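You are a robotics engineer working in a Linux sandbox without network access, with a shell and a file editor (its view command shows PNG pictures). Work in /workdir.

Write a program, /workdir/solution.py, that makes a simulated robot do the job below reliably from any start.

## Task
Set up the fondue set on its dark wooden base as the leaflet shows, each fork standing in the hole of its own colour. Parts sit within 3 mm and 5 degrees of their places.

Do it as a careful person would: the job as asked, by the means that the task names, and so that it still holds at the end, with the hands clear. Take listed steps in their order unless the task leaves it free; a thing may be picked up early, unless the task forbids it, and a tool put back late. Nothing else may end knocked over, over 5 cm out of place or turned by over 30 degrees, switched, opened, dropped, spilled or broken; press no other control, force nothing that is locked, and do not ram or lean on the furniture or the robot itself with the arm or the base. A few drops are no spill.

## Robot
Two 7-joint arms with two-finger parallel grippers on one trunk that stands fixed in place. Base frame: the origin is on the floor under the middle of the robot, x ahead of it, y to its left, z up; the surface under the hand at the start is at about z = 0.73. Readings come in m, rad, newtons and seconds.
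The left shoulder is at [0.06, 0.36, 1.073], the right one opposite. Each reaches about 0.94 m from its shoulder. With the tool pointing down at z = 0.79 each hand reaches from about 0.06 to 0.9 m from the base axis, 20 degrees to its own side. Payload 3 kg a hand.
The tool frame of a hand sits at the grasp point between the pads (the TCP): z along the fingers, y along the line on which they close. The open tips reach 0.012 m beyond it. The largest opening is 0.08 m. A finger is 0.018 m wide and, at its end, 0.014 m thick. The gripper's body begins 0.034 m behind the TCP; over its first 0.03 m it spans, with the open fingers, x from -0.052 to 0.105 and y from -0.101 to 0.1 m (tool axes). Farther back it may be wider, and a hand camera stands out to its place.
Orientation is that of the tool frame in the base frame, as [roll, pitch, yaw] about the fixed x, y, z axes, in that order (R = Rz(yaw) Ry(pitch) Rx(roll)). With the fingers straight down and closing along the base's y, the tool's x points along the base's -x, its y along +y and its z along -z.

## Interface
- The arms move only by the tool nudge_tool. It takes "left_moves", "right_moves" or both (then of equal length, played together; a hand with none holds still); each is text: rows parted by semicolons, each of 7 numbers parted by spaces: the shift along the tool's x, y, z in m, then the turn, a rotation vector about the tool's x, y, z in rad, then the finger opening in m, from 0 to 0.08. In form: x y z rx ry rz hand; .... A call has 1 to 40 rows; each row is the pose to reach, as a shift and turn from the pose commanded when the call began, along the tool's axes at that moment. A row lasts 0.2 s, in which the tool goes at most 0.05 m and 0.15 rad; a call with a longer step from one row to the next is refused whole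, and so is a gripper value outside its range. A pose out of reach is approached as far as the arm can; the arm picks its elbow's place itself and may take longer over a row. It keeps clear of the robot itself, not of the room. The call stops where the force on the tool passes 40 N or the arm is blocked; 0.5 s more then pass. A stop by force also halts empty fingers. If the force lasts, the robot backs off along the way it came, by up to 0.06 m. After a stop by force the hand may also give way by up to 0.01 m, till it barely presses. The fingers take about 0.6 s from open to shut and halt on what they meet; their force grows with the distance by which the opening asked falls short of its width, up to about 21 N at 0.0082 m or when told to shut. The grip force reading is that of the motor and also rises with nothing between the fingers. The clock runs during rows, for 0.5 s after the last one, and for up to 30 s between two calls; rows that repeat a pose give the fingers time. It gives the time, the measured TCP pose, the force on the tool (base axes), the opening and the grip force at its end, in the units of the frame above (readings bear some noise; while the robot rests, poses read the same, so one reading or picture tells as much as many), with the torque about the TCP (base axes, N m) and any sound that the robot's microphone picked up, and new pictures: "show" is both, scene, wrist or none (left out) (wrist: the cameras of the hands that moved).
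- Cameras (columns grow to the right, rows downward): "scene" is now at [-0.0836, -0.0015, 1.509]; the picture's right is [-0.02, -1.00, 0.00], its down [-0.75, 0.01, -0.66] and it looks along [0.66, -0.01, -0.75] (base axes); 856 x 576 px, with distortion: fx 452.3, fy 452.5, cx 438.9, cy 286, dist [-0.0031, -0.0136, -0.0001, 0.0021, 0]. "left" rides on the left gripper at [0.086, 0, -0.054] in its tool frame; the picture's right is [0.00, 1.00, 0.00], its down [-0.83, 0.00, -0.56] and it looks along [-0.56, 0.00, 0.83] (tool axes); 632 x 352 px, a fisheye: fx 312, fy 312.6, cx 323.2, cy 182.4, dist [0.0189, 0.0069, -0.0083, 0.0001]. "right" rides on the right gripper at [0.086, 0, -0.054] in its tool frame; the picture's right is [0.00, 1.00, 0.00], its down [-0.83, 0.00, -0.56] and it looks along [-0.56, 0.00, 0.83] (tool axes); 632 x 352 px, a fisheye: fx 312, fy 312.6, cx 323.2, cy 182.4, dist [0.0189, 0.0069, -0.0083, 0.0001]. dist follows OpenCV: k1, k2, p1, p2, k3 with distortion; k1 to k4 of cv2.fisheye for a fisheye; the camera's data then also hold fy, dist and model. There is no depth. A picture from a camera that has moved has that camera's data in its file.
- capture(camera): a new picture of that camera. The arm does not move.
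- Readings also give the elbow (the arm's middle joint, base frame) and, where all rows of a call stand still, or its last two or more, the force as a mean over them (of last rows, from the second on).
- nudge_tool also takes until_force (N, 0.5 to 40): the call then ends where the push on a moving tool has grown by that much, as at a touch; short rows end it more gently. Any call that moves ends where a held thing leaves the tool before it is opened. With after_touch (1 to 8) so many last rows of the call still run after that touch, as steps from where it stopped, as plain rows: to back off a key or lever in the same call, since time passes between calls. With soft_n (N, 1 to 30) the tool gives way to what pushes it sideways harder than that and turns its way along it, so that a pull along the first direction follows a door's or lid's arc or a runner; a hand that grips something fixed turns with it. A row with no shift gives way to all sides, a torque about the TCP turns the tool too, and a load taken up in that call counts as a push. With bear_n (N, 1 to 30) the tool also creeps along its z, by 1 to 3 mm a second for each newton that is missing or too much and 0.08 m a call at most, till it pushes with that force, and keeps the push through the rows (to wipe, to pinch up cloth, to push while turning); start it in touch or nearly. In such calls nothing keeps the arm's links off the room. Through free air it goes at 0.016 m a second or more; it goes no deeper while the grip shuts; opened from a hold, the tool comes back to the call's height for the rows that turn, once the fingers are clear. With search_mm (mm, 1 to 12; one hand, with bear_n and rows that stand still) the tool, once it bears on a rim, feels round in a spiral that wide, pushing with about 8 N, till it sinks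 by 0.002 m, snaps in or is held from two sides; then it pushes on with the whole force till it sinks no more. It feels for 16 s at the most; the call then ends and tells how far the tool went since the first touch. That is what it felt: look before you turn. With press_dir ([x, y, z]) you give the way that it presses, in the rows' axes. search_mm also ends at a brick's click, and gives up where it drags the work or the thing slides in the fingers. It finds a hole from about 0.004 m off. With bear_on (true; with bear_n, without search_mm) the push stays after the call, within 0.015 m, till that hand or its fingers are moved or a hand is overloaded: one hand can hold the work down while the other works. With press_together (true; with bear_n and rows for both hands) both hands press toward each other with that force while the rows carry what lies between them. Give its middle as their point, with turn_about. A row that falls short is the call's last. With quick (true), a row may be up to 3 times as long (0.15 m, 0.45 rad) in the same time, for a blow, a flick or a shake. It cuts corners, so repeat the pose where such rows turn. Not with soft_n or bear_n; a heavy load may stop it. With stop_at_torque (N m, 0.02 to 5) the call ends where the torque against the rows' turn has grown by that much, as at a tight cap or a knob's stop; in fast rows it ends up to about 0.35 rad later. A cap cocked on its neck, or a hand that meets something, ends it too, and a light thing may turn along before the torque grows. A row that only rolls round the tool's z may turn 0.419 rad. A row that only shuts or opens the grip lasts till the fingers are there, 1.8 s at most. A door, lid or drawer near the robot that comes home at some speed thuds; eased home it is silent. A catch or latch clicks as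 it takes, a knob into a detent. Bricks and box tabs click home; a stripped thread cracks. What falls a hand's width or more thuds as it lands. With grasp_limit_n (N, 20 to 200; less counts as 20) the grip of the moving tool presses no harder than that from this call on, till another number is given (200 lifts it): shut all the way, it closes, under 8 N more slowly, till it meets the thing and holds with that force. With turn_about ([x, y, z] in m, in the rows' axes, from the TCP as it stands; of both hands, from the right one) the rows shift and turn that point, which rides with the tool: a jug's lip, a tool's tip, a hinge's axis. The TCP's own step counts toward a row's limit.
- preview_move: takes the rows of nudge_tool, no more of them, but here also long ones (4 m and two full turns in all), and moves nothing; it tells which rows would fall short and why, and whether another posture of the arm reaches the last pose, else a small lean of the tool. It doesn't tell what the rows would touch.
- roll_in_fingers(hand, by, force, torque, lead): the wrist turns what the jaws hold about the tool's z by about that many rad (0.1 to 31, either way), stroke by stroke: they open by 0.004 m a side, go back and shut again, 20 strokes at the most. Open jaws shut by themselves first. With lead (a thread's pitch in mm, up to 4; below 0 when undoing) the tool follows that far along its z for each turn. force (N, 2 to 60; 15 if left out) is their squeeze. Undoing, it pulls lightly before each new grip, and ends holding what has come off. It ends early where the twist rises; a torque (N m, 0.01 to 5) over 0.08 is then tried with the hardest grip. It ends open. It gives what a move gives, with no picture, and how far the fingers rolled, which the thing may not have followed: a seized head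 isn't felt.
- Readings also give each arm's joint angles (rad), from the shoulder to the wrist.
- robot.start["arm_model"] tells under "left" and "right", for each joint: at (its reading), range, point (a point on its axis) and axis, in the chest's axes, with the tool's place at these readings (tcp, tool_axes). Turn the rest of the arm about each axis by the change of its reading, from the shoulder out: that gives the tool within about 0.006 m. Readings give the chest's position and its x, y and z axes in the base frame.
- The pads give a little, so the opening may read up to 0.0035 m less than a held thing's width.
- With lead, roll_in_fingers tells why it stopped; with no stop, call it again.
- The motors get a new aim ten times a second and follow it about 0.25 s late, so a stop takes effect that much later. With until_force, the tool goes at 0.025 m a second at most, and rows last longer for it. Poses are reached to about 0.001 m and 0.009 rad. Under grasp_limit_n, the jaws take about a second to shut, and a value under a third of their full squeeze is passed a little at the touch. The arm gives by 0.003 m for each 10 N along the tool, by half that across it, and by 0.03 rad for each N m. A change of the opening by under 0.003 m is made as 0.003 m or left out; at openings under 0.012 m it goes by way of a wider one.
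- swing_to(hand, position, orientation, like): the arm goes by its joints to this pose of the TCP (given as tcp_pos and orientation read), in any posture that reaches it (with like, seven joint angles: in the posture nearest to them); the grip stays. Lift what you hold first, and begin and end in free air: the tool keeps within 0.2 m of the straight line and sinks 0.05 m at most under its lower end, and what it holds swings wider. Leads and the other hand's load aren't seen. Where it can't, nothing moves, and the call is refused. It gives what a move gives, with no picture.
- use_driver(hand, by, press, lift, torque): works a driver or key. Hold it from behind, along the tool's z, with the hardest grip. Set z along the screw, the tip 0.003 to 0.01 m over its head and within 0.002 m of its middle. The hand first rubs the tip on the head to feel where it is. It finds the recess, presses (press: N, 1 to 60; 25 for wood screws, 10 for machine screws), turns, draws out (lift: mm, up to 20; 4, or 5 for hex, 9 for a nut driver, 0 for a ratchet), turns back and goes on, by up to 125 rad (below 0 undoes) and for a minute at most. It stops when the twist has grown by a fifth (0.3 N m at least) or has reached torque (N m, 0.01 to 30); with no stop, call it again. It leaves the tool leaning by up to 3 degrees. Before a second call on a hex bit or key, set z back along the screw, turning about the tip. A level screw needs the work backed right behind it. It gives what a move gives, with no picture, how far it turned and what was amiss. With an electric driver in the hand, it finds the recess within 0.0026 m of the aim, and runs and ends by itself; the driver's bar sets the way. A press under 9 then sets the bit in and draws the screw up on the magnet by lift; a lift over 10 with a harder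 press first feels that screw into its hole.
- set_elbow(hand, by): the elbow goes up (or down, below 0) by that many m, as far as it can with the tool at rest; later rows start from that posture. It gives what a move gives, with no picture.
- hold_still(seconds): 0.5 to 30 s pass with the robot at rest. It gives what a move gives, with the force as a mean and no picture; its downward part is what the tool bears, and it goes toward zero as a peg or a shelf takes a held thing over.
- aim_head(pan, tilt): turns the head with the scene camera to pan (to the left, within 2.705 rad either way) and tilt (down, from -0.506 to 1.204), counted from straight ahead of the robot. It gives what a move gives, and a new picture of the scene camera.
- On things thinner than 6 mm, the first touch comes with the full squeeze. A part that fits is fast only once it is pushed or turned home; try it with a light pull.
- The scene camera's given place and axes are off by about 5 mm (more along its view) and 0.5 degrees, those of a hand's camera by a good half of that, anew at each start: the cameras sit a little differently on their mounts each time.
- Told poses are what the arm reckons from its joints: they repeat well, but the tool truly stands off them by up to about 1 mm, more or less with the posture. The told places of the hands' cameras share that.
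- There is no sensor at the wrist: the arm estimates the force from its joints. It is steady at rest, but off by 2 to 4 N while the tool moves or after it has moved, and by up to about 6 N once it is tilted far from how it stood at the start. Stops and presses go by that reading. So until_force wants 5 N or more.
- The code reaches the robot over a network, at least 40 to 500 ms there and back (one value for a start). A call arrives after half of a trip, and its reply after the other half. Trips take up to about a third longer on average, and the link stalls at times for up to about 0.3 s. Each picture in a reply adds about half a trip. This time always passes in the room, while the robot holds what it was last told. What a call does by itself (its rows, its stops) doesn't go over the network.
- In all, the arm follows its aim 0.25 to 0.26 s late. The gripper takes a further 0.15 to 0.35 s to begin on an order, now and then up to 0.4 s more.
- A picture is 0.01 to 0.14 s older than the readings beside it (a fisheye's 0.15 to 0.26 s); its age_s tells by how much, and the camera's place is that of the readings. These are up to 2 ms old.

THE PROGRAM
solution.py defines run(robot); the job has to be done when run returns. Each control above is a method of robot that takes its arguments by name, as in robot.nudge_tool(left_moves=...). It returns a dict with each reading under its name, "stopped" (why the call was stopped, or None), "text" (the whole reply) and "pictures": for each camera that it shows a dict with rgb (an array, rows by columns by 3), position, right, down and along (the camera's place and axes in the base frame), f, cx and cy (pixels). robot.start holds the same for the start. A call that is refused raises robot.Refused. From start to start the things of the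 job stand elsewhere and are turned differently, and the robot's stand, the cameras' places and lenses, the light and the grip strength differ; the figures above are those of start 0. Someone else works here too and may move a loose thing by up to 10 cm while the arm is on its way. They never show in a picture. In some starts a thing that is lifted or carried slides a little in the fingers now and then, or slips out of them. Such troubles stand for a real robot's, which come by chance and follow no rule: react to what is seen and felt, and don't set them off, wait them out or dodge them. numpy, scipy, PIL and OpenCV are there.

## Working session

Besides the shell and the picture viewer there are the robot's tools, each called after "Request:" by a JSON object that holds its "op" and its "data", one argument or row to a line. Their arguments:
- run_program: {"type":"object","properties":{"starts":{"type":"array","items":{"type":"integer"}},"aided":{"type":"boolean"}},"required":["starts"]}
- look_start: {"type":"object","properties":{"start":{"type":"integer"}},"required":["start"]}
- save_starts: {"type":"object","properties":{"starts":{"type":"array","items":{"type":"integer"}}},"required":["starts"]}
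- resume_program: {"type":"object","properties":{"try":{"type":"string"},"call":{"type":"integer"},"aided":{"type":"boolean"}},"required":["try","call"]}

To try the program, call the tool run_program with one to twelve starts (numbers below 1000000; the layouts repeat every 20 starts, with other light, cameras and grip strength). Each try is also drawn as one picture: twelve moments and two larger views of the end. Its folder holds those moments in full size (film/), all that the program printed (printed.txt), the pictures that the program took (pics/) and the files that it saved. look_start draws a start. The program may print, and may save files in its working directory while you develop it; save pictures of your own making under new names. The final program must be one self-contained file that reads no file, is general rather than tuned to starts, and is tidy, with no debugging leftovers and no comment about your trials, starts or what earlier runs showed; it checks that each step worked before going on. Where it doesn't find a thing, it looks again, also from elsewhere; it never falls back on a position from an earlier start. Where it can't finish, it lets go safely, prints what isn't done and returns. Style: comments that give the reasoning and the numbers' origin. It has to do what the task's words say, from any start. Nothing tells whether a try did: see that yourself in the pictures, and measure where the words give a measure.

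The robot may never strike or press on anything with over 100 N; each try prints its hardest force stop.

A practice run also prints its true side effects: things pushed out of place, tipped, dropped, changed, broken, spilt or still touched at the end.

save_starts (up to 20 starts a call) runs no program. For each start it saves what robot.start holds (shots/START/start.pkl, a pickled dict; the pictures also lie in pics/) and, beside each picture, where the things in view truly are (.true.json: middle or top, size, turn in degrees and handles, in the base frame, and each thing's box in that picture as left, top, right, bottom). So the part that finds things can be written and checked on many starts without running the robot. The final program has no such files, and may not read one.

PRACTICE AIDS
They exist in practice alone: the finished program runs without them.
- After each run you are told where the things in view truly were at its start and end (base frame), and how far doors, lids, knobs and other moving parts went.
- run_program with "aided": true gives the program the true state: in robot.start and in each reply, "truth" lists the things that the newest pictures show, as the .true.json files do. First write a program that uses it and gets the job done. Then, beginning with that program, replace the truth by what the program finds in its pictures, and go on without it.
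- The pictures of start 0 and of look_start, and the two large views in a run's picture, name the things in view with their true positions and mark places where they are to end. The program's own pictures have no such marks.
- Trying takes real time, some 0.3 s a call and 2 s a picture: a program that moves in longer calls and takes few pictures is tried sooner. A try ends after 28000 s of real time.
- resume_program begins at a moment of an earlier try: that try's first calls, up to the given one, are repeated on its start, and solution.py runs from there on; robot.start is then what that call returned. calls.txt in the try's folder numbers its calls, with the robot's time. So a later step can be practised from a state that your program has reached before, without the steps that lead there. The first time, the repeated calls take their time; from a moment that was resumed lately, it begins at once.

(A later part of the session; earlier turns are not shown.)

```bash
cd /workdir; cat src/40_table.py src/50_moves.py
```

```text
# ---------------------------------------------------------------------------------------------
# Finding things, and what is known of the table
# ---------------------------------------------------------------------------------------------

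TABLE_LEVEL = 0.73              # as given; the base's fit then tells it more finely
# How far things may stand from where they are expected, as (three shifts, three turns).
BASE_FROM_AFAR = (0.008, 0.008, 0.008, 0.004, 0.004, 0.015)
BASE_FROM_NEAR = (0.002, 0.002, 0.0015, 0.004, 0.004, 0.006)
IN_SOCKET = (0.003, 0.003, 0.001, 0.02, 0.02, 0.03)
ON_END = (0.008, 0.008, 0.001, 0.01, 0.01, 0)
LYING = (0.005, 0.002, 0.008, 0.03, 0.1, 0)     # x across the rod and level, z along it
HELD_UP = (0.003, 0.003, 0.005, 0.08, 0.08, 0)
# A lost part may be anywhere this near to where it was last known, and stand on a block.
DOUBT = Solid([(0.0, 0.07, BLOCK_TOP, BLOCK_TOP)]).points(FINE)


def slopes(view, z):
    """The picture redrawn on the height map's cells, as if all that it shows lay at height z:
    for each colour, the slope of its logarithm, as a complex number."""
    pixels = view.project(HeightMap.places(z))
    shade = np.log(view.read(pixels) + 25)
    return (cv2.Sobel(shade, -1, 0, 1) + 1j * cv2.Sobel(shade, -1, 1, 0)) * view.frames(pixels)[..., None]


def peaks(scores, count):
    """The cells of the highest peaks that stand at least 2 cm apart."""
    cells = np.argwhere((scores >= cv2.dilate(scores, np.ones((17, 17)))) & (scores > 0))
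    return [tuple(cell) for cell in cells[np.argsort(-scores[tuple(cells.T)])[:count]]]


def cell_place(cell, z):
    return np.append(HeightMap.ORIGIN + np.multiply(cell, HeightMap.CELL), z)


def roundness(view, circles, level):
    """For each cell, how well the picture's edges run round it on these circles (radius, height
    over `level`)."""
    votes = 0
    for radius, z in circles:
        slope = slopes(view, level + z)
        # Squaring a slope doubles its angle, so it counts the same whichever side is lighter.
        edges = np.sum(slope ** 2, -1) / (np.sum(np.abs(slope) ** 2, -1) + 0.5)
        offsets = grid(*[(radius + 0.008, HeightMap.CELL)] * 2) @ [1, 1j]
        band = np.exp(-0.5 * ((np.abs(offsets) - radius) / 0.002) ** 2)
        ring = band / band.sum() * np.exp(2j * np.angle(offsets))
        votes += (cv2.filter2D(edges.real.astype(np.float32), -1, ring.real)
                  + cv2.filter2D(edges.imag.astype(np.float32), -1, ring.imag))
    return votes


def bars(view, rod, level, where):
    """The places and directions of the clearest bars of a rod's colour and size at this level,
    among the cells `where`."""
    radius, bottom, top = rod.barrel
    pixels = view.project(HeightMap.places(level))
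    likeness = rod.likeness(view.read(pixels)).astype(np.float32)
    offsets = grid(*[((top - bottom) / 2, HeightMap.CELL)] * 2) @ [1, 1j]
    angles, scores = np.radians(np.arange(0, 180, 7.5)), []
    for angle in angles:
        local = offsets * np.exp(-1j * angle)
        strips = [np.exp(-0.5 * ((local.imag - side * (radius + 0.007)) / 0.002) ** 2)
                  * (np.abs(local.real) < 0.4 * (top - bottom)) for side in (0, 1, -1)]
        middle, left, right = (cv2.filter2D(likeness, -1, strip / strip.sum()) for strip in strips)
        scores.append(middle - np.maximum(left, right))
    scores = np.array(scores) * view.frames(pixels) * where
    return [(cell_place(cell, level), heading(angles[np.argmax(scores[:, cell[0], cell[1]])]))
            for cell in peaks(scores.max(0), 12)]


def resting(floor, rod, place, way, eye):
    """The pose in which a rod rests on the floor and looks, from `eye`, as if its barrel were at
    `place` and it pointed along `way`; straight up stands for a rod on end. One picture tells a
    thin thing's distance and pitch poorly, so each pitch is slid along the line of sight as far as
    it can go, and the lowest of them is kept."""
    radius, bottom, top = rod.barrel
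    spine = np.arange(0, rod.height, 0.004)
    radii = np.where((spine >= bottom) & (spine < top), radius, 0.002)
    sight = unit(place - eye)
    slides = place + np.arange(-0.25, 0.1, 0.0005)[:, None, None] * sight
    slides = slides[np.logical_and.accumulate(floor.gap(slides) > 0)]
    across = unit(np.cross(way, sight))
    level = unit(np.cross(across, Z) * (np.cross(across, Z) @ way))
    axes = [Z] if way is Z else [rot(np.radians(pitch) * across) @ level for pitch in np.arange(-75, 76, 2.5)]
    poses = []
    for axis in axes:
        underside = np.outer(spine - rod.barrel_middle[2], axis) - np.outer(radii, Z) * np.hypot(*axis[:2])
        R = upright((0, 0, 0), np.arctan2(axis[1], axis[0]) + np.pi / 2).R @ rot(np.arccos(axis[2]) * X)
        poses += [Pose(middle[0] - R @ rod.barrel_middle, R)
                  for middle in slides[floor.gap(underside + slides) > 0][-1:]]
    return min(poses, key=lambda pose: pose(rod.surface.mean(0))[2], default=Pose(place))


def fit_rod(view, rod, pose, sigma):
    """Fits a rod that is in no socket, so that its turn has to be sought all round."""
    frame = pose @ Pose(rod.barrel_middle)
    fit = search([view], rod.outline, Guess(pose, sigma, frame))
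    if rod.period and fit.support > 0.45:
        fits = [search([view], rod.outline, Guess(spun(fit.pose, turn), 0.4 * np.array(sigma), frame))
                for turn in np.arange(0, rod.period, np.pi / 6)]
        fit = max(fits, key=lambda fit: fit.merit)
    return fit


def base_guesses(view):
    """Poses at which six round marks lie like the base's paint rings."""
    level = TABLE_LEVEL + BOARD_THICKNESS
    marks = roundness(view, [(PAINT_RADIUS, BLOCK_TOP), (FORK_HOLE_RADIUS, BLOCK_TOP)], level)
    marks = cv2.dilate(marks, np.ones((3, 3)))
    yaws, scores = np.radians(np.arange(0, 180, 2)), []
    for yaw in yaws:
        steps = np.round(FORK_HOLES @ rot(yaw * Z).T / HeightMap.CELL).astype(int)[:, :2]
        scores.append(sum(np.roll(marks, -step, (0, 1)) for step in steps))
    scores = np.array(scores)
    return [upright(cell_place(cell, level), yaws[np.argmax(scores[:, cell[0], cell[1]])] + end)
            for cell in peaks(scores.max(0), 3) for end in (0, np.pi)]


def find_base(view):
    """The best fit of base and board anywhere in a picture from afar."""
    return max((search([view], base_outline, Guess(pose, [0.006, 0.006, 0.006, 0, 0, 0.02]))
                for pose in base_guesses(view)), key=lambda fit: fit.support)


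def find_leaflet(view, base):
    """The leaflet stands along the side of the board that bears the racks, facing it."""
    side = BOARD[1][1] + LEAFLET_DEPTH + 0.01
    guesses = [Guess(base @ upright((x, side, -BOARD_THICKNESS), np.pi), [0.04, 0.02, 0, 0, 0, 0.05])
               for x in np.linspace(-0.3, 0.3, 7)]
    return max((search([view], leaflet_outline, guess) for guess in guesses),
               key=lambda fit: fit.support * fit.in_view).pose


def fit_round(view, part, pose, shift, tilt):
    """Fits a round part that stands near `pose`. Its turn is sought all round if the picture
    holds the whole of it; else, where one stray edge could pass for its marks, only nearby."""
    def guess(pose, sigma):
        # The top is what shows best, so a tilt is counted about that.
        return Guess(pose, sigma, pose @ Pose(part.height * Z))

    def evidence(pose):
        found, in_sight = part.marks_found(view, pose)
        return found - 0.5 * in_sight           # up to half of them lie on some edge by chance

    fit = search([view], lambda eye: part.unhidden(part.edges(eye), eye),
                 guess(pose, [shift, shift, 0.004, tilt, tilt, 0]))
    if part.period:
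        whole = view.frames(view.project(fit.pose(part.skin))).mean() > 0.9
        span = part.period / 2 if whole else 0.1
        # Steps of 1 mm at its rim, which is two or three pixels in a close view.
        turned = max((spun(fit.pose, turn) for turn in np.arange(-span, span, 0.001 / part.radius)),
                     key=evidence)
        fit = search([view], part.outline, guess(turned, [0.002, 0.002, 0.002, 0.03, 0.03, 0.04]))
    return fit


class Table:
    """The base's pose, and all else relative to it, so that a better look at the base sets the
    rest right as well."""

    def __init__(self, base, leaflet):
        self.base, self.leaflet = base, base.inv() @ leaflet
        self.parts = []
        self.clutter = np.zeros((0, 3))

    def of(self, kind):
        return [part for part in self.parts if isinstance(part, kind)]

    def standing(self, *but):
        return [part for part in self.parts if part.pose is not None and part not in but]

    def screens(self, but=None):
        """What may hide things from a camera, without the part or the FIXTURES looked at."""
        return ([(self.base, FIXTURES)] * (but is not FIXTURES) + [(self.base @ self.leaflet, LEAFLET)]
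                + [(self.base @ part.pose, part) for part in self.standing(but)])

    def heights(self, *but):
        level = self.base.p[2] - BOARD_THICKNESS
        heights = HeightMap(level, HeightMap(level))
        heights.add(self.base(np.concatenate(
            [FIXTURE_SURFACE, self.leaflet(LEAFLET_SURFACE)]
            + [part.pose(part.surface) for part in self.standing(*but)])))
        heights.clutter.add(self.base(np.concatenate(
            [self.clutter] + [DOUBT + part.pose.p + part.height * Z
                              for part in self.standing(*but) if part.lost])))
        return heights

    def beyond_board(self, level):
        """How far each cell of the height map is outside the board."""
        local = self.base.inv()(HeightMap.places(level))[..., :2]
        return np.max(np.maximum(BOARD[0][:2] - local, local - BOARD[1][:2]), -1)

    def note_clutter(self, view):
        """Clear edges round the board that no known thing explains are taken as the rims of
        other things, up to 45 mm high. The wood's grain stays under the threshold."""
        level = self.base.p[2] - BOARD_THICKNESS
        floor = HeightMap.places(level)
        outside = self.beyond_board(level)
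        bare = (outside > 0) & (outside < 0.25)
        bare[bare] = view.behind(self.screens()).sees(floor[bare])
        bare = cv2.erode(bare.astype(np.uint8), np.ones((9, 9))) > 0
        rims = floor[bare & (np.sum(np.abs(slopes(view, level)) ** 2, -1) > 0.5)]
        sight = view.pose.p - rims
        self.clutter = self.base.inv()(np.concatenate(
            [rims + z * sight / sight[:, 2:] for z in (0.015, 0.03, 0.045)]))

    def is_free(self, part, pose):
        """Whether the middle of a part at this pose would be outside all that is known."""
        middle = pose(part.middle)
        bodies = [(Pose(), (*BLOCKS[1][1][:2], DECK)),
                  (self.leaflet, (LEAFLET_HALF, LEAFLET_DEPTH, LEAFLET_HEIGHT))]
        bodies += [(other.pose @ Pose(other.middle), other.middle + 0.7 * other.radius * (X + Y))
                   for other in self.standing(part) if not other.lost]
        return not any(np.all(np.abs(body.inv()(middle)) < half) for body, half in bodies)

    def vacant(self, part):
        """The poses in which a rod could stand in a socket that no other part takes up."""
        return [Pose(socket) for socket in part.sockets
                if all(np.linalg.norm(other.pose.p - socket) > 0.01 for other in self.standing(part))]

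    def measure_rod(self, view, rod, pose):
        # A rod that is in a socket is nearer to its middle than an earlier look can tell.
        socket = rod.socket_at(pose)
        if socket:
            return search([view], rod.outline, Guess(self.base @ socket, IN_SOCKET))
        floor, on_end = self.heights(*self.of(Rod)), pose.tilt < UPSET
        sigma = ON_END if on_end else LYING

        def rested(pose):
            return resting(floor, rod, pose(rod.barrel_middle), Z if on_end else pose.axis, view.pose.p)

        pose = rested(self.base @ pose)
        fit = search([view], rod.outline, Guess(pose, sigma, pose @ Pose(rod.barrel_middle)))
        return fit_rod(view, rod, rested(fit.pose), sigma) if fit.support > 0.4 else fit

    def measure(self, view, part, pose):
        """The fit of a part near a pose in the base's frame, or None if it isn't seen there."""
        view = view.behind(self.screens(part))
        if isinstance(part, Rod):
            fit = self.measure_rod(view, part, pose)
            # Many things look like a fork's handle, so a lost one must show its steel too.
            needed = 0.4 * (part.lost and not part.socket_at(self.base.inv() @ fit.pose))
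        else:
            fit = fit_round(view, part, self.base @ pose, 0.005, 0.1)
            # The head camera's word on the turn is only a first guess; a hand's must be sure.
            needed = 0.6 if view.arm else 0.0
        if part.period and needed:
            found, in_sight = part.marks_found(view, fit.pose)
            if found < needed * max(in_sight, 16):
                return None
        return fit if part.shows(view, fit) else None

    def note(self, part, fit):
        """Takes a part's pose from a fit, or counts it as lost if there is none."""
        part.lost = fit is None
        if fit:
            part.pose = self.base.inv() @ fit.pose
            part.fallen = isinstance(part, Rod) and not part.socket_at(part.pose)
        return not part.lost

    def round_guesses(self, view, part):
        level = self.base.p[2] + part.stands_at
        return [upright(cell_place(cell, level))
                for cell in peaks(roundness(view, part.circles, level), 8)]

    def rod_guesses(self, view, rod):
        """Poses in which a fallen rod, lying or on end, would look like a bar in the picture. A
        hand camera is trusted with that up to 0.5 m, where the rod is 6 pixels wide."""
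        level, eye = self.base.p[2] + rod.barrel[0], view.pose.p
        where = self.beyond_board(level) < 0.35
        if view.arm:
            where &= np.linalg.norm(HeightMap.places(level) - eye, axis=-1) < 0.5
        floor, guesses = self.heights(*self.of(Rod)), []
        for place, way in bars(view, rod, level, where):
            guesses += [resting(floor, rod, place, end * way, eye) for end in (1, -1)[:1 + bool(rod.period)]]
            # One that stands on end points away from under the camera.
            if abs(unit(np.cross(way, eye - place))[2]) < 0.15:
                guesses.append(resting(floor, rod, place, Z, eye))
        view = view.behind(self.screens(rod))
        return [pose for pose in guesses if view.sees(pose(rod.patch_points)).any()]

    def find(self, view, part, decoys=()):
        """Searches the whole picture for a part, except at the places of things that have already
        passed for it; notes its pose and tells if it is there."""
        guesses = (self.rod_guesses if isinstance(part, Rod) else self.round_guesses)(view, part)
        poses = [self.base.inv() @ guess for guess in guesses] + self.vacant(part)
        fits = [self.measure(view, part, pose) for pose in [part.pose, *poses]
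                if pose and self.is_free(part, pose)]
        twins = [(twin, (self.base @ twin.pose).inv()) for twin in self.standing(part)
                 if type(twin) is type(part) and not twin.lost]

        def is_new(fit):
            # What lies in line with another part of its kind is that part, seen at a wrong depth.
            beyond = 2 * fit.pose(part.patch_points.mean(0)) - view.pose.p
            return (self.is_free(part, self.base.inv() @ fit.pose)
                    and not any(twin.hides(local([beyond]), local(view.pose.p)) for twin, local in twins)
                    and all(np.linalg.norm(fit.pose(part.middle) - decoy) > 0.03 for decoy in decoys))

        fits = [fit for fit in fits if fit and is_new(fit)]
        best = max(fits, key=lambda fit: fit.support * np.sqrt(fit.in_view), default=None)
        return self.note(part, best)


# ---------------------------------------------------------------------------------------------
# Choosing grips, viewpoints and routes
# ---------------------------------------------------------------------------------------------

TURNS = np.radians(np.arange(0, 360, 7.5))
STAND_OFF = 0.07                # from here, over its grip, the camera sees the whole of a part
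MOST_LEAN = np.radians(65)      # beyond this, what is said of the posture no longer holds
MEETING_PLACE = np.array([0.52, 0.0, 1.06])     # in easy reach of both arms, and over everything


def stack(poses):
    return np.array([pose.p for pose in poses]), np.array([pose.R for pose in poses])


class Grips:
    """All grips on a part at one pose, by style and by turn about its axis: whether they are
    possible for an arm (score over 0), and how good they are (merit)."""

    def __init__(self, arm, heights, part, pose, fallen=False, sideways=False):
        self.arm, self.part, self.pose, self.sideways = arm, part, pose, sideways
        styles = part.side_grips() if sideways else part.grips()
        self.local = [[Pose(R=rot(turn * Z)) @ grip for turn in TURNS] for grip in styles]
        p, R = (np.array(a) for a in zip(*map(stack, self.local)))
        self.allowed = part.can_grip(p, R, fallen) | sideways
        p, R = self.tools = pose(p), pose.R @ R
        posture = Posture(arm, p + STAND_OFF * Z, R)
        lean = np.arccos(np.clip(-R[..., 2, 2], -1, 1))
        self.score = np.minimum.reduce([arm.score(heights, p, R, part.opening), posture.ease,
                                        (MOST_LEAN - lean) / 0.15])
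        # Best are an upright hand that needs little moving, and fingers clear of clutter.
        tips = carried(fingers(part.opening).points(0.007), p, R)
        amid_clutter = np.mean(tips[..., 2] < heights.clutter.within(0.005)[heights.cells(tips)], -1)
        turn = np.arccos(np.clip((np.sum(R * arm.pose.R, (-1, -2)) - 1) / 2, -1, 1))
        way = np.minimum(np.linalg.norm((p - arm.pose.p)[..., :2], axis=-1), 0.1)
        self.merit = (0.15 * self.score - 0.25 * lean - 0.03 * np.abs(posture.roll) - 0.02 * turn
                      - 0.3 * way - np.sqrt(amid_clutter))

    def avoid(self, points):
        """Marks down the grips that bring the hand near these points of the other hand. The two
        fingers' tips do come to 11 mm of each other."""
        tree, ok = KDTree(points), self.score > 0
        for skin, ample in ((fingers(self.part.opening).points(0.007), 0.01), (HAND_SKIN, 0.025)):
            gaps = tree.query(carried(skin, *self.tools)[ok], distance_upper_bound=ample)[0].min(-1)
            self.score[ok] = np.minimum(self.score[ok], 2 * gaps / ample - 1)
        return self


class Transfer:
    """The best way for one arm to take a part from one pose to another with a single grip."""

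    def __init__(self, source, target):
        part = self.part = source.part
        self.arm, self.sideways = source.arm, source.sideways
        turn = TURNS[None, :] - TURNS[:, None]
        fits = np.abs(wrap(turn, part.period)) < 1e-3 if part.period and not self.sideways else True
        score = np.minimum(source.score[:, :, None], target.score[:, None, :])
        score = np.where(source.allowed[:, :, None] & fits, score, -1)
        merit = np.where(score > 0, score + source.merit[:, :, None] + target.merit[:, None, :], -9)
        best = style, i, j = np.unravel_index(np.argmax(merit), merit.shape)
        self.score, self.merit = score[best], merit[best]
        self.source, self.target = source.pose, spun(target.pose, turn[i, j])
        self.tool = self.source @ source.local[style][i]

    def way_in(self):
        """Tool poses that lead into the grip: straight down till the tips are 4 mm beyond the
        part's top, then along its axis."""
        along = 0 if self.sideways else self.part.height - self.part.grip_height + 0.016
        clear = self.tool.shifted(along * self.source.axis)
        return [clear.shifted((STAND_OFF - along) * Z), clear, self.tool]


def best_transfer(pairs):
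    return max(itertools.starmap(Transfer, pairs), key=lambda transfer: transfer.merit)


def plan_transfer(sources, arms, heights, target, stages):
    """A transfer by one of these sets of grips straight to the target or, where no grip suits
    both ends well, to that one of the `stages` from which the best second one leads there."""
    def grips(pose):
        return {arm: Grips(arm, heights, sources[0].part, pose) for arm in arms}

    def best(sources, targets):
        return best_transfer((source, targets[source.arm]) for source in sources)

    targets = grips(target)
    plan = best(sources, targets)
    # A second handling has its own risk, so it must gain a third of the ample room.
    worth = plan.score + 0.33
    for stage in stages:
        if worth > 0.6:
            break
        first = best(sources, grips(stage))
        if first.score > worth:
            second = best(grips(first.target).values(), targets)
            if second.score > worth:
                plan, worth = first, min(first.score, second.score)
    return plan


def plan_hold_up(arms, heights, rod, poses):
    """A transfer that takes a rod from the side and holds it out to the other hand, tilted by 45
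    degrees so that neither hand has to lean further than that."""
    def held_up(arm):
        R = swing(Z, unit(Z + arm.mirror * Y))
        return Pose(MEETING_PLACE - R @ rod.middle, R)

    return best_transfer([Grips(arm, heights, rod, end, sideways=True) for end in (pose, held_up(arm))]
                         for arm in arms for pose in poses)


def plan_viewpoint(arms, heights, target, distance, slant):
    """The arm and tool pose whose camera has a free view of a point from this distance, or from
    a little further if need be, and as nearly as may be at this slant from the vertical."""
    R = np.array([tool_turn(yaw, np.radians(lean)) for yaw in TURNS[::2] for lean in range(-30, 31, 15)])
    along = R @ CAMERA_MOUNT.axis
    options = []
    for arm, further in itertools.product(arms, (0, 0.05, 0.1)):
        p = target - (distance + further) * along - R @ CAMERA_MOUNT.p
        sight = target - np.linspace(0.06, distance, 40)[:, None] * along[:, None]
        scores = [arm.score(layer, p, R, FULL_OPENING) for layer in (heights, heights.clutter)]
        score = np.minimum.reduce([*scores, heights.gap(sight, 0.01) / 0.01])
        merit = (score - 0.05 * np.abs(Posture(arm, p, R).roll) - 5 * further
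                 - 0.3 * np.linalg.norm(p - arm.pose.p, axis=1)
                 - 0.4 * np.abs(np.arccos(-along[:, 2]) - slant))
        options += [(merit[i], arm, Pose(p[i], R[i])) for i in np.flatnonzero(score > 0.3)]
    if not options:
        raise Trouble("no hand camera can get a view there")
    return max(options, key=lambda option: option[0])[1:]


def turning(arm, start, goal):
    """The tool's orientation as a function of the share of the way, and the whole angle. The
    lean and the turn about the vertical are blended apart, and the turn goes the way round
    that keeps the last joint within its range."""
    leans, yaws, rolls = [], [], []
    for pose in (start, goal):
        lean, away = swing(-Z, pose.axis), pose.p - arm.shoulder
        leans.append(rotvec(lean))
        yaws.append(Pose(R=lean.T @ pose.R @ DOWN).yaw)
        rolls.append(np.arctan2(away[1], away[0]) - arm.mirror * Posture(arm, pose.p, pose.R).roll)
    lean, turn = leans[1] - leans[0], rolls[1] - rolls[0]
    turn += wrap(yaws[1] - yaws[0] - turn)
    return (lambda t: rot(leans[0] + t * lean) @ rot((yaws[0] + t * turn) * Z) @ DOWN,
            abs(turn) + np.linalg.norm(lean))


def plan_route(arm, heights, goal, load=None):
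    """Rows that take the tool up, across and down to `goal`, no higher than the things on the
    way demand, and round them where that is shorter. `load` is a held part's skin, in the tool
    frame."""
    start = arm.pose
    orientation, angle = turning(arm, start, goal)
    skin = np.concatenate([HAND_SKIN, fingers(arm.width).points(0.01)] + [load] * (load is not None))
    aside = unit(np.cross(Z, goal.p - start.p))
    corners = [(start.p + goal.p) / 2] + [start.p + share * (goal.p - start.p) + offset * aside
                                          for share in (0.05, 0.5, 0.95)
                                          for offset in (-0.2, -0.13, -0.07, 0.07, 0.13, 0.2)]
    routes = []
    for corner in corners:
        way = np.array([start.p, corner, goal.p])
        lengths = np.cumsum([1e-9, *np.linalg.norm(np.diff(way, axis=0), axis=1)])
        t = np.linspace(0, 1, int(max(lengths[-1] / 0.012, angle / 0.06)) + 2)
        p = np.column_stack([np.interp(t * lengths[-1], lengths, c) for c in way.T])
        R = np.array([orientation(share) for share in t])
        body, wrist = carried(skin, p, R), Posture(arm, p, R).skin()
        lack = np.max([below - layer.gap(points, sideways) for layer, points, (sideways, below) in (
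            (heights, body, AMPLE_UNDER_WAY), (heights.clutter, body, AMPLE_UNDER_WAY),
            (heights, wrist, AMPLE_WRIST))], 0)
        # Each point is as high as its neighbours need, and the way rises and falls just once.
        z = np.pad(p[:, 2] + np.maximum(lack, 0), 1, "edge")
        z = np.max([z[:-2], z[1:-1], z[2:]], 0)
        p[:, 2] = np.minimum(np.maximum.accumulate(z), np.maximum.accumulate(z[::-1])[::-1])
        ease = Posture(arm, p, R).ease.min()
        cost = lengths[-1] + 3 * p[:, 2].max() - 0.2 * ease + 5 * (ease < -0.2)
        routes.append((cost, ease, [start, *map(Pose, p, R), goal]))
    _, ease, poses = min(routes, key=lambda route: route[0])
    if ease < -0.3:
        raise Trouble(f"the {arm.side} arm has no way there within its reach")
    # Rows of 25 mm are an easy pace, at which corners are cut by a few mm only.
    return straight(poses, 0.025)
```

```bash
cd /workdir; cat src/60_job.py
```

```text
# ---------------------------------------------------------------------------------------------
# The job
# ---------------------------------------------------------------------------------------------

PARK = np.array([0.42, 0.62, 1.12])     # beside the head camera's picture, and over everything
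HEAD_AIMS = ((0.0, 0.85), (0.45, 0.85), (-0.45, 0.85), (0.0, 0.6), (0.0, 1.1))      # pan, tilt
# Spots on and round the board, a little closer together than a hand camera sees from 0.3 m.
LOOKOUTS = grid((0.5, 0.25), (0.25, 0.25), (0, 1)).reshape(-1, 3) + (0, 0.1, 0)
ATTEMPTS = 6
LEAST_SCORE = 0.15              # a grip with less of the ample room is worth moving forks for
# How a part may hang off its last known pose, about the TCP, with y along the line on which the
# pads close and z along the part: gripped as it was, or after sliding down and swinging.
IN_FINGERS = (0.0025, 0.001, 0.0, 0.025, 0.05, 0.03)
SLID = (0.002, 0.001, 0.003, 0.025, 0.08, 0.03)
SLIDE_ROOM = 0.03               # about the pads' length: the most that a part can slide and stay


class Job:
    def __init__(self, robot):
        self.robot = robot
        self.arms = [Arm(robot, side) for side in ("left", "right")]
        self.table = None
        self.head_error = Pose()
        self.base_seen_by = None
        self.steps = []

    # Getting about

    def park(self, arm):
        side = -arm.mirror
        goal = Pose(PARK * (1, side, 1), tool_turn(0.6 * side))
        if np.linalg.norm(arm.pose.p - goal.p) > 0.03:
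            # Until the table has been seen, all is taken as full up to the parking height.
            heights = self.table.heights() if self.table else HeightMap(PARK[2] - 0.03)
            arm.run(plan_route(arm, heights, goal))

    def other(self, arm):
        return self.arms[arm is self.arms[0]]

    def travel(self, arm, goal, part=None):
        """Takes a hand, with the part that it holds, to `goal` and gives its view there."""
        self.park(self.other(arm))
        # The part is given room to slide down on the way.
        load = part and part.in_hand(part.skin) - (SLIDE_ROOM - AMPLE_UNDER_WAY[1]) * arm.pose.R[2]
        return arm.follow(plan_route(arm, self.table.heights(), goal, load))

    # Looking

    def head_view(self, aim=None):
        for arm in self.arms:
            self.park(arm)
        if aim:
            self.robot.aim_head(pan=aim[0], tilt=aim[1])
            self.robot.hold_still(seconds=0.5)
        view = View(self.robot.capture(camera="scene")["pictures"]["scene"])
        view.pose = view.pose @ self.head_error
        return view

    def hand_view(self, place, distance, arms=None, slant=0.6):
        """A hand camera's view of a place in the base's frame; an upright hand's slant is 0.6."""
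        heights, place = self.table.heights(), self.table.base(place)
        return self.travel(*plan_viewpoint(arms or self.arms, heights, place, distance, slant))

    def survey(self):
        """Finds the base and all parts, turning the head if the base doesn't show."""
        for arm in self.arms:
            arm.calibrate()
            self.park(arm)
            arm.calibrate()
        for aim in (None, *HEAD_AIMS):
            view = self.head_view(aim)
            fit = find_base(view)
            if fit.support > 0.52 and self.take_stock(view, fit.pose):
                return
        raise Trouble("the base was not found")

    def take_stock(self, view, base):
        """Notes what the head camera shows; tells whether a close look confirms the base."""
        table = self.table = Table(base, find_leaflet(view, base))
        # The racks are fixed to the board. Each rod is looked at before it is taken.
        table.parts = [Leg(Pose(slot)) for slot in LEG_SLOTS] + [Fork(Pose(slot)) for slot in FORK_SLOTS]
        for kind in (Crown, Ring, Collar, Pot, Cup):
            table.parts.append(kind())
            table.find(view, table.parts[-1])
        table.note_clutter(view)
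        close = self.hand_view(BLOCK_TOP * Z, 0.25).behind(table.screens(FIXTURES))
        fit = search([close], base_marks, Guess(base, BASE_FROM_AFAR))
        if fit.support > 0.5:
            self.head_error = view.pose.inv() @ fit.pose @ base.inv() @ view.pose
            table.base = fit.pose
        return fit.support > 0.5

    def refit_base(self, view):
        """Sets the base where this view shows it. What is then measured against it in the same
        view is free of the errors of that arm and camera."""
        table = self.table
        guess = Guess(upright(table.base.p, table.base.yaw), BASE_FROM_NEAR)
        fit = search([view.behind(table.screens(FIXTURES))], base_marks, guess)
        if fit.support > 0.5 and fit.in_view > 0.08:
            table.base, self.base_seen_by = fit.pose, view.arm

    def inspect(self, view, part, anywhere=True):
        """Measures a part in a close view, where it should be or else anywhere; tells whether
        it is there."""
        table = self.table
        if part.seat and np.linalg.norm(part.pose.p - part.seat.p) < 0.02:
            self.refit_base(view)
        return table.note(part, table.measure(view, part, part.pose)) or anywhere and table.find(view, part)

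    def confirm(self, part):
        """Takes a close look at a part seen from afar, where one thing can pass for another."""
        part.lost = True                        # so the hand keeps well above it
        return self.inspect(self.hand_view(part.pose(part.middle), 0.25), part)

    def seek(self, part):
        """Looks for a lost part where it was last, from the head, and then all round there,
        straight down so as to see into the gaps between things."""
        last = part.pose(part.middle) if part.pose else np.mean(BOARD, 0)
        spots = sorted(LOOKOUTS, key=lambda spot: np.linalg.norm(spot - last))
        looks = [partial(self.hand_view, last, 0.3), self.head_view]
        looks += [partial(self.hand_view, spot, 0.3, slant=0) for spot in (last, *spots)]
        decoys = []
        for look in looks:
            with suppress(Trouble):
                if self.table.find(look(), part, decoys):
                    decoys.append(self.table.base(part.pose(part.middle)))
                    if self.confirm(part):
                        return
        part.tries += ATTEMPTS // 2
        raise Trouble(f"the {part.name} was not found")

    def review(self, parts):
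        """Measures again parts that were in their seats, in as few views as will show them."""
        while parts:
            view = self.hand_view(parts[0].pose(parts[0].middle), 0.3)
            parts = [part for part in parts if not self.inspect(view, part, anywhere=False)
                     and part is not parts[0]]

    def assign_forks(self):
        """Gives each fork the hole whose paint is nearest to its handle's hue."""
        table, forks = self.table, self.table.of(Fork)
        view = self.hand_view(FORK_SLOTS.mean(0) + 0.06 * Z, 0.3)
        for fork in forks:
            for distance in (None, 0.2, 0.25):
                if distance:
                    view = self.hand_view(fork.pose(0.06 * Z), distance)
                fit = table.measure(view, fork, fork.pose)
                if table.note(fork, fit):
                    fork.tint = tint_of(fork.colour_in(view.behind(table.screens(fork)), fit.pose))
                    break
        view = self.hand_view(BLOCK_TOP * Z, 0.25)
        self.refit_base(view)
        paints = []
        for hole in FORK_HOLES:
            ring = ring_points(0.0095, BLOCK_TOP, 24, hole)
            colours = view.behind(table.screens()).colours(table.base(ring))
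            if len(colours) < 8:
                colours = self.hand_view(hole, 0.2).colours(table.base(ring))
            paints.append(tint_of(np.median(colours, 0)))
        hues = unit([np.zeros(3) if fork.lost else fork.tint for fork in forks])
        for fork, hole in zip(forks, linear_sum_assignment(hues @ unit(paints).T, maximize=True)[1]):
            fork.seat = Pose(FORK_HOLES[hole] - fork.sink * Z)
            if fork.lost:                       # it will be sought by the colour that is left over
                fork.tint = paints[hole]

    # Handling

    def plan_onward(self, sources, heights):
        """The transfer of a part toward its seat by one of these sets of grips. A rod may be stood
        in a rack or beside its seat on the way, for another grip to take it on."""
        table, part = self.table, sources[0].part
        stages = [table.base @ pose for pose in table.vacant(part)
                  if pose.p[2] < DECK / 4 or abs(pose.p[0] - part.seat.p[0]) < 0.001]
        return plan_transfer(sources, self.arms, heights, table.base @ part.aim, stages)

    def plan(self, part, without=()):
        """How to take a part from where it is, as if the parts `without` were not there."""
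        heights, poses = self.table.heights(part, *without), part.readings(self.table.base @ part.pose)
        plans = [self.plan_onward([Grips(arm, heights, part, pose, part.fallen)
                                   for arm in self.arms for pose in poses], heights)]
        if part.fallen and part.pose.tilt > UPSET:
            plans.append(plan_hold_up(self.arms, heights, part, poses))
        return max(plans, key=lambda plan: plan.merit)

    def stand(self, fork, socket):
        """Takes a fork to a socket other than its seat."""
        seat, fork.seat = fork.seat, socket
        try:
            self.assemble([fork])
        finally:
            fork.seat, fork.tries, fork.allowed = seat, 0, AIMED_MISFIT

    def make_room(self, part):
        """Where the tall forks keep the hand from a loose part, stands the nearest ones elsewhere
        for a while. Tells whether it did."""
        table = self.table
        if isinstance(part, Rod) and not part.fallen:
            return False
        forks = sorted((fork for fork in table.of(Fork) if not fork.fallen and not fork.lost),
                       key=lambda fork: np.linalg.norm(fork.pose.p - part.pose.p))[:3]
        count = next((n for n in range(1, len(forks) + 1) if self.plan(part, forks[:n]).score > 0.3), 0)
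        for fork in forks[:count]:
            # Not in its own hole, as that step comes later; and far from the part, yet near by.
            sockets = [pose for pose in table.vacant(fork) if np.linalg.norm(pose.p - part.pose.p) > 0.2
                       and all(np.linalg.norm(pose.p - own.seat.p) > 0.01 for own in (fork, part))]
            if not sockets:
                return False
            part.displaced.append((fork, Pose(fork.socket_at(fork.pose).p)))
            self.stand(fork, max(sockets, key=lambda pose: np.linalg.norm(pose.p - part.pose.p)
                                 - 0.9 * np.linalg.norm(pose.p - fork.pose.p)))
        return count > 0

    def approach(self, part):
        """Brings a hand over a part, where the close view confirms the planned grip."""
        looked = False
        for _ in range(8):
            if part.lost:
                self.seek(part)
            plan = self.plan(part)
            if plan.score < LEAST_SCORE and self.make_room(part):
                looked = False
                continue
            if plan.score <= 0:
                part.lost = True
                raise Trouble(f"no grip on the {part.name} has room and reach")
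            arm, goal = plan.arm, plan.way_in()[0]
            if looked and arm.is_near(goal):
                return plan
            if isinstance(part, Collar) and arm is not self.base_seen_by and not looked:
                # In the hand it will hide the base, so this arm measures that beforehand.
                self.refit_base(self.hand_view(0.1 * Z, 0.3, [arm]))
            arm.set_opening(part.opening)
            looked = self.inspect(self.travel(arm, goal), part)
        raise Trouble(f"the {part.name} is not where it seemed to be")

    def grasp(self, plan):
        """Goes into the planned grip and shuts the fingers. A side grip has little of the pads
        on the rod, so it feels for the surface under it."""
        arm, part, way = plan.arm, plan.part, plan.way_in()
        way.append(plan.tool.shifted(-0.004 * plan.sideways * Z))
        if arm.run(straight([arm.pose, *way], 0.004), until_force=8):
            if np.linalg.norm(arm.pose.p - plan.tool.p) > 0.006 * plan.sideways:
                raise Trouble(f"the fingers met something on the way to the {part.name}")
            arm.glide(arm.pose.shifted(0.001 * Z))
        arm.set_opening(0.0)
        if not arm.holds(part):
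            raise Trouble(f"the fingers closed on {arm.width * 1000:.1f} mm, not on the {part.name}")
        part.pose = None
        part.gripped = part.in_hand = arm.pose.inv() @ plan.source

    def lift(self, plan):
        """Lifts a part clear and makes sure that it hangs well."""
        arm, part = plan.arm, plan.part
        arm.glide(arm.pose.shifted((part.sink + SLIDE_ROOM) * Z), 0.008, show=True)
        if not plan.sideways:
            part.gripped = part.in_hand = part.settled(part.gripped, arm.width)
        self.see_held(arm, arm.view(), part)
        if np.linalg.norm(part.in_hand.inv().p - part.gripped.inv().p) > 0.008:
            raise Trouble(f"the {part.name} has slid too far in the fingers to be carried")

    def hand_over(self, plan):
        """Holds a rod up for the other hand, which takes it by its top. Gives the transfer by
        which that hand goes on."""
        table, rod, giver, taker = self.table, plan.part, plan.arm, self.other(plan.arm)
        self.see_held(giver, self.travel(giver, plan.target @ rod.in_hand.inv(), rod), rod)
        taker.set_opening(rod.opening)
        pose, hand = giver.pose @ rod.in_hand, [(giver.pose, HAND), (giver.pose, fingers(giver.width))]
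        surface = np.concatenate([place(solid.points(FINE)) for place, solid in hand])
        for looks in range(4):
            heights = table.heights()
            plan = self.plan_onward([Grips(taker, heights, rod, pose, fallen=True).avoid(surface)], heights)
            if plan.score <= 0:
                raise Trouble(f"the other hand has no grip on the {rod.name}")
            if looks > 1 and taker.is_near(plan.way_in()[0]):
                break
            heights.add(np.concatenate([surface, pose(rod.surface)]))
            view = taker.follow(plan_route(taker, heights, plan.way_in()[0]))
            fit = fit_rod(view.behind(hand), rod, pose, HELD_UP)
            pose = fit.pose if fit.support > 0.45 else pose
        try:
            self.grasp(plan)
            giver.set_opening(rod.opening)
        finally:
            # One of the two hands has it now; the other opens and draws back along its fingers.
            empty = taker if giver.holds(rod) else giver
            empty.set_opening(rod.opening)
            empty.glide(empty.pose.shifted(-STAND_OFF * empty.pose.axis), 0.01)
        plan.source = plan.target               # there is no way back from here
        return plan

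    def see_held(self, arm, view, part, doubt=0.0):
        """Notes where a held part truly hangs. The last pose stands unless another fits better by
        `doubt`; if the picture doesn't tell, every move toward a seat stops at a touch anyway."""
        if not arm.holds(part):
            raise Trouble(f"the {part.name} slipped out")
        # Each search starts from the grip itself, so that the errors of the looks don't add up.
        pose = arm.pose @ part.gripped
        across = unit(np.cross(arm.pose.R[:, 1], pose.axis))
        frame = Pose(arm.pose.p, np.column_stack([across, np.cross(pose.axis, across), pose.axis]))
        # It can slide till its top is at the finger tips. That is believed only where it fits
        # clearly better, as the camera looks along that way.
        most = (part.height - part.gripped.inv().p[2] + 0.008) * (part.gripped.axis[2] < -0.5)
        guesses = [(Guess(pose, IN_FINGERS, frame), 0.0)] + [
            (Guess(pose.shifted(-slide * Z), SLID, frame), 0.08) for slide in np.arange(0, most, 0.007)]
        bar = rate(view, part.outline, arm.pose @ part.in_hand).merit + doubt
        for guess, handicap in guesses:
            fit = search([view], part.outline, guess)
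            if fit.merit - handicap > bar and part.shows(view, fit):
                part.in_hand, bar = arm.pose.inv() @ fit.pose, fit.merit - handicap

    def line_up(self, arm, part, target):
        """Lowers a held part to 4 mm over its place, steering by pictures that show both. Gives
        the tool pose that takes out the last bit of error."""
        for step in range(5):
            view = arm.view()
            # Close over a hole, its rim can pass for the part's lower end, which has an eighth of
            # a fork's outline; a slide or a swing puts twice as much of it out of place.
            close = self.gap(arm, part, target) < part.sink + SLIDE_ROOM / 2
            self.see_held(arm, view, part, doubt=0.15 * close)
            pose = arm.pose @ part.in_hand
            self.refit_base(view.behind([(pose, part)]))
            wanted = (self.table.base @ target).shifted((part.sink + (0.004 if step else 0.009)) * Z)
            if not part.period:
                wanted.R = swing(pose.axis, wanted.axis) @ pose.R
            # The wrist sticks and then jumps by 0.01 rad, so turns under that only add noise.
            square = np.linalg.norm(rotvec(wanted.R.T @ pose.R)) < (0.01 if step < 2 else 0.02)
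            if square:
                wanted.R = pose.R
            miss = (wanted.p - pose.p) * (1, 1, 0)
            if np.linalg.norm(miss) < 0.0015:
                wanted.p -= 0.3 * miss          # small shifts come out a third too long
            goal = wanted @ part.in_hand.inv()
            if step == 4 or step > 1 and square and np.linalg.norm(miss) < 0.0006:
                return goal
            # Always arriving from above keeps the joints' play on the same side.
            rows = straight([arm.pose, goal.shifted(0.003 * Z), goal], 0.003)
            if arm.run(rows + [goal] * 2, show=True, until_force=8):
                self.back_off(arm, part, target)
        return arm.pose

    def gap(self, arm, part, target):
        """How far a held part is over a pose in the base's frame."""
        return (arm.pose @ part.in_hand).p[2] - self.table.base(target.p)[2]

    def back_off(self, arm, part, target):
        """After a touch on the rim, which tells how much lower the part hangs than it seemed to."""
        low = self.gap(arm, part, target) - part.sink
        part.gripped, part.in_hand = (pose.shifted(-low * arm.pose.R[2])
                                      for pose in (part.gripped, part.in_hand))
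        arm.glide(arm.pose.shifted(SLIDE_ROOM * Z), 0.006, show=True)

    def insert(self, arm, part, target):
        """Carries a part to a pose in the base's frame and lowers it till it bears there."""
        over = (self.table.base @ target).shifted((part.sink + SLIDE_ROOM) * Z)
        self.travel(arm, over @ part.in_hand.inv(), part)
        for feel in (False, False, True):
            hover = self.line_up(arm, part, target)
            bottom = hover.shifted(-(part.sink + 0.012) * Z)
            if not arm.run(straight([arm.pose, hover.shifted(-0.0015 * Z), bottom], 0.0015),
                           until_force=6):
                arm.glide(hover.shifted(0.01 * Z), 0.005)
                raise Trouble(f"nothing is there to bear the {part.name}")
            if feel and self.gap(arm, part, target) > part.sink / 2:
                arm.run([arm.pose] * 5, bear_n=10, search_mm=4, press_dir=list(-arm.pose.R[2]))
                arm.glide(arm.pose.shifted(0.002 * Z))
            if self.gap(arm, part, target) < part.sink / 2 + 0.001 * feel:
                arm.glide(arm.pose.shifted(0.001 * Z))      # eases the push before letting go
                part.pose = target
                return
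            self.back_off(arm, part, target)
        raise Trouble(f"the {part.name} does not go in")

    def put_back(self, plan):
        """Returns a held part to where it was taken from."""
        if plan.sideways:
            self.travel(plan.arm, plan.way_in()[0], plan.part)
        else:
            self.insert(plan.arm, plan.part, self.table.base.inv() @ plan.source)

    def let_go(self, arm, part, places):
        """Opens, draws back and looks where the part is: at that one of these places that it was
        over, or else under the hand. What still hangs in the fingers is first lowered till it
        bears."""
        base = self.table.base
        try:
            if arm.holds(part) and part.pose is None:
                arm.glide(arm.pose.shifted((base.p[2] - arm.pose.p[2]) * Z), 0.003, until_force=6)
        finally:
            if part.pose is None:
                pose = base.inv() @ arm.pose @ part.in_hand
                part.pose = next((place for place in places if np.linalg.norm((place.p - pose.p)[:2]) < 0.02),
                                 upright(pose.p * (1, 1, 0), pose.yaw))
            part.lost = True
            arm.set_opening(part.opening)
            arm.glide(arm.pose.shifted(STAND_OFF * Z), 0.01, show=True)
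        self.inspect(arm.view(), part)

    def carry(self, part):
        """One try at taking a part to its seat; a part that won't go there is put back."""
        plan = self.approach(part)
        if part.misfit < part.allowed:
            return
        base = self.table.base
        places = [base.inv() @ plan.source]
        try:
            self.grasp(plan)
            self.lift(plan)
            if plan.sideways:
                plan = self.hand_over(plan)
                self.lift(plan)
            places.append(base.inv() @ plan.target)
            self.insert(plan.arm, part, places[-1])
        except Trouble:
            if part.pose is None and plan.arm.holds(part):
                self.put_back(plan)
            raise
        finally:
            self.let_go(plan.arm, part, places)

    # The leaflet's steps

    def lay_out_steps(self):
        """Gives each part its seat, and lists them in the leaflet's order."""
        table = self.table
        (cup,), (crown,), (ring,), (pot,), (collar,) = map(table.of, (Cup, Crown, Ring, Pot, Collar))
        legs = table.of(Leg)
        for part, z in ((cup, 0.0097), (crown, 0.0395), (ring, 0.0894), (pot, 0.0930), (collar, 0.1645)):
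            part.seat = Pose(z * Z)
        for leg, hole in zip(legs, LEG_HOLES[::-1]):
            leg.seat = Pose(hole - leg.sink * Z)
        crown.rests_on, ring.rests_on, pot.rests_on, collar.rests_on = [cup], legs, [ring], [pot]
        self.assign_forks()
        # Block by block; in each the far hole first, as a nearer fork would hide it from the hand.
        forks = sorted(table.of(Fork), key=lambda fork: (fork.seat.p[0], -table.base(fork.seat.p * Y)[0]))
        self.steps = [cup, crown, *legs, ring, pot, collar, *forks]

    def assemble(self, steps):
        """Works on the first of these parts that is not in its seat until there is none."""
        while True:
            part = next((part for part in steps if part.misfit > part.allowed), None)
            if part is None:
                return
            if part.tries >= ATTEMPTS:
                raise Trouble(f"the {part.name} did not get to its place")
            part.tries += 1
            try:
                self.carry(part)
            except Trouble as trouble:
                print(f"{part.name}: {trouble}")
                # The mishap may have moved what the part rests on, or one of its kind beside it.
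                self.review(part.rests_on or [twin for twin in self.table.of(type(part))
                                              if twin is not part and twin.misfit < twin.allowed])
            # A third of the tolerance is kept in hand, until a part has passed or had three tries.
            if part.misfit < part.allowed or part.tries >= 3:
                part.allowed = 1.0
            while part.displaced and part.misfit < part.allowed:
                self.stand(*part.displaced.pop())

    def work(self):
        self.survey()
        loose = [part for part in self.table.parts if not isinstance(part, Rod)]
        for part in loose:
            if not part.lost:
                self.confirm(part)
        for part in loose:
            if part.lost:
                self.seek(part)
        self.lay_out_steps()
        self.assemble(self.steps)
        # A last look at what stands in the open, and at putting right what has moved since.
        self.review(self.table.of((Collar, Fork)))
        self.assemble(self.steps)


def run(robot):
    job = Job(robot)
    try:
        job.work()
    except Trouble as trouble:
        left = [part.name for part in job.steps if part.misfit > 1] or ["all parts"]
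        print(f"Not done: {trouble}. Not in place: {', '.join(left)}.")
    for arm in job.arms:
        try:
            job.park(arm)
        except Trouble as trouble:
            print(f"The {arm.side} arm did not get clear: {trouble}")
```

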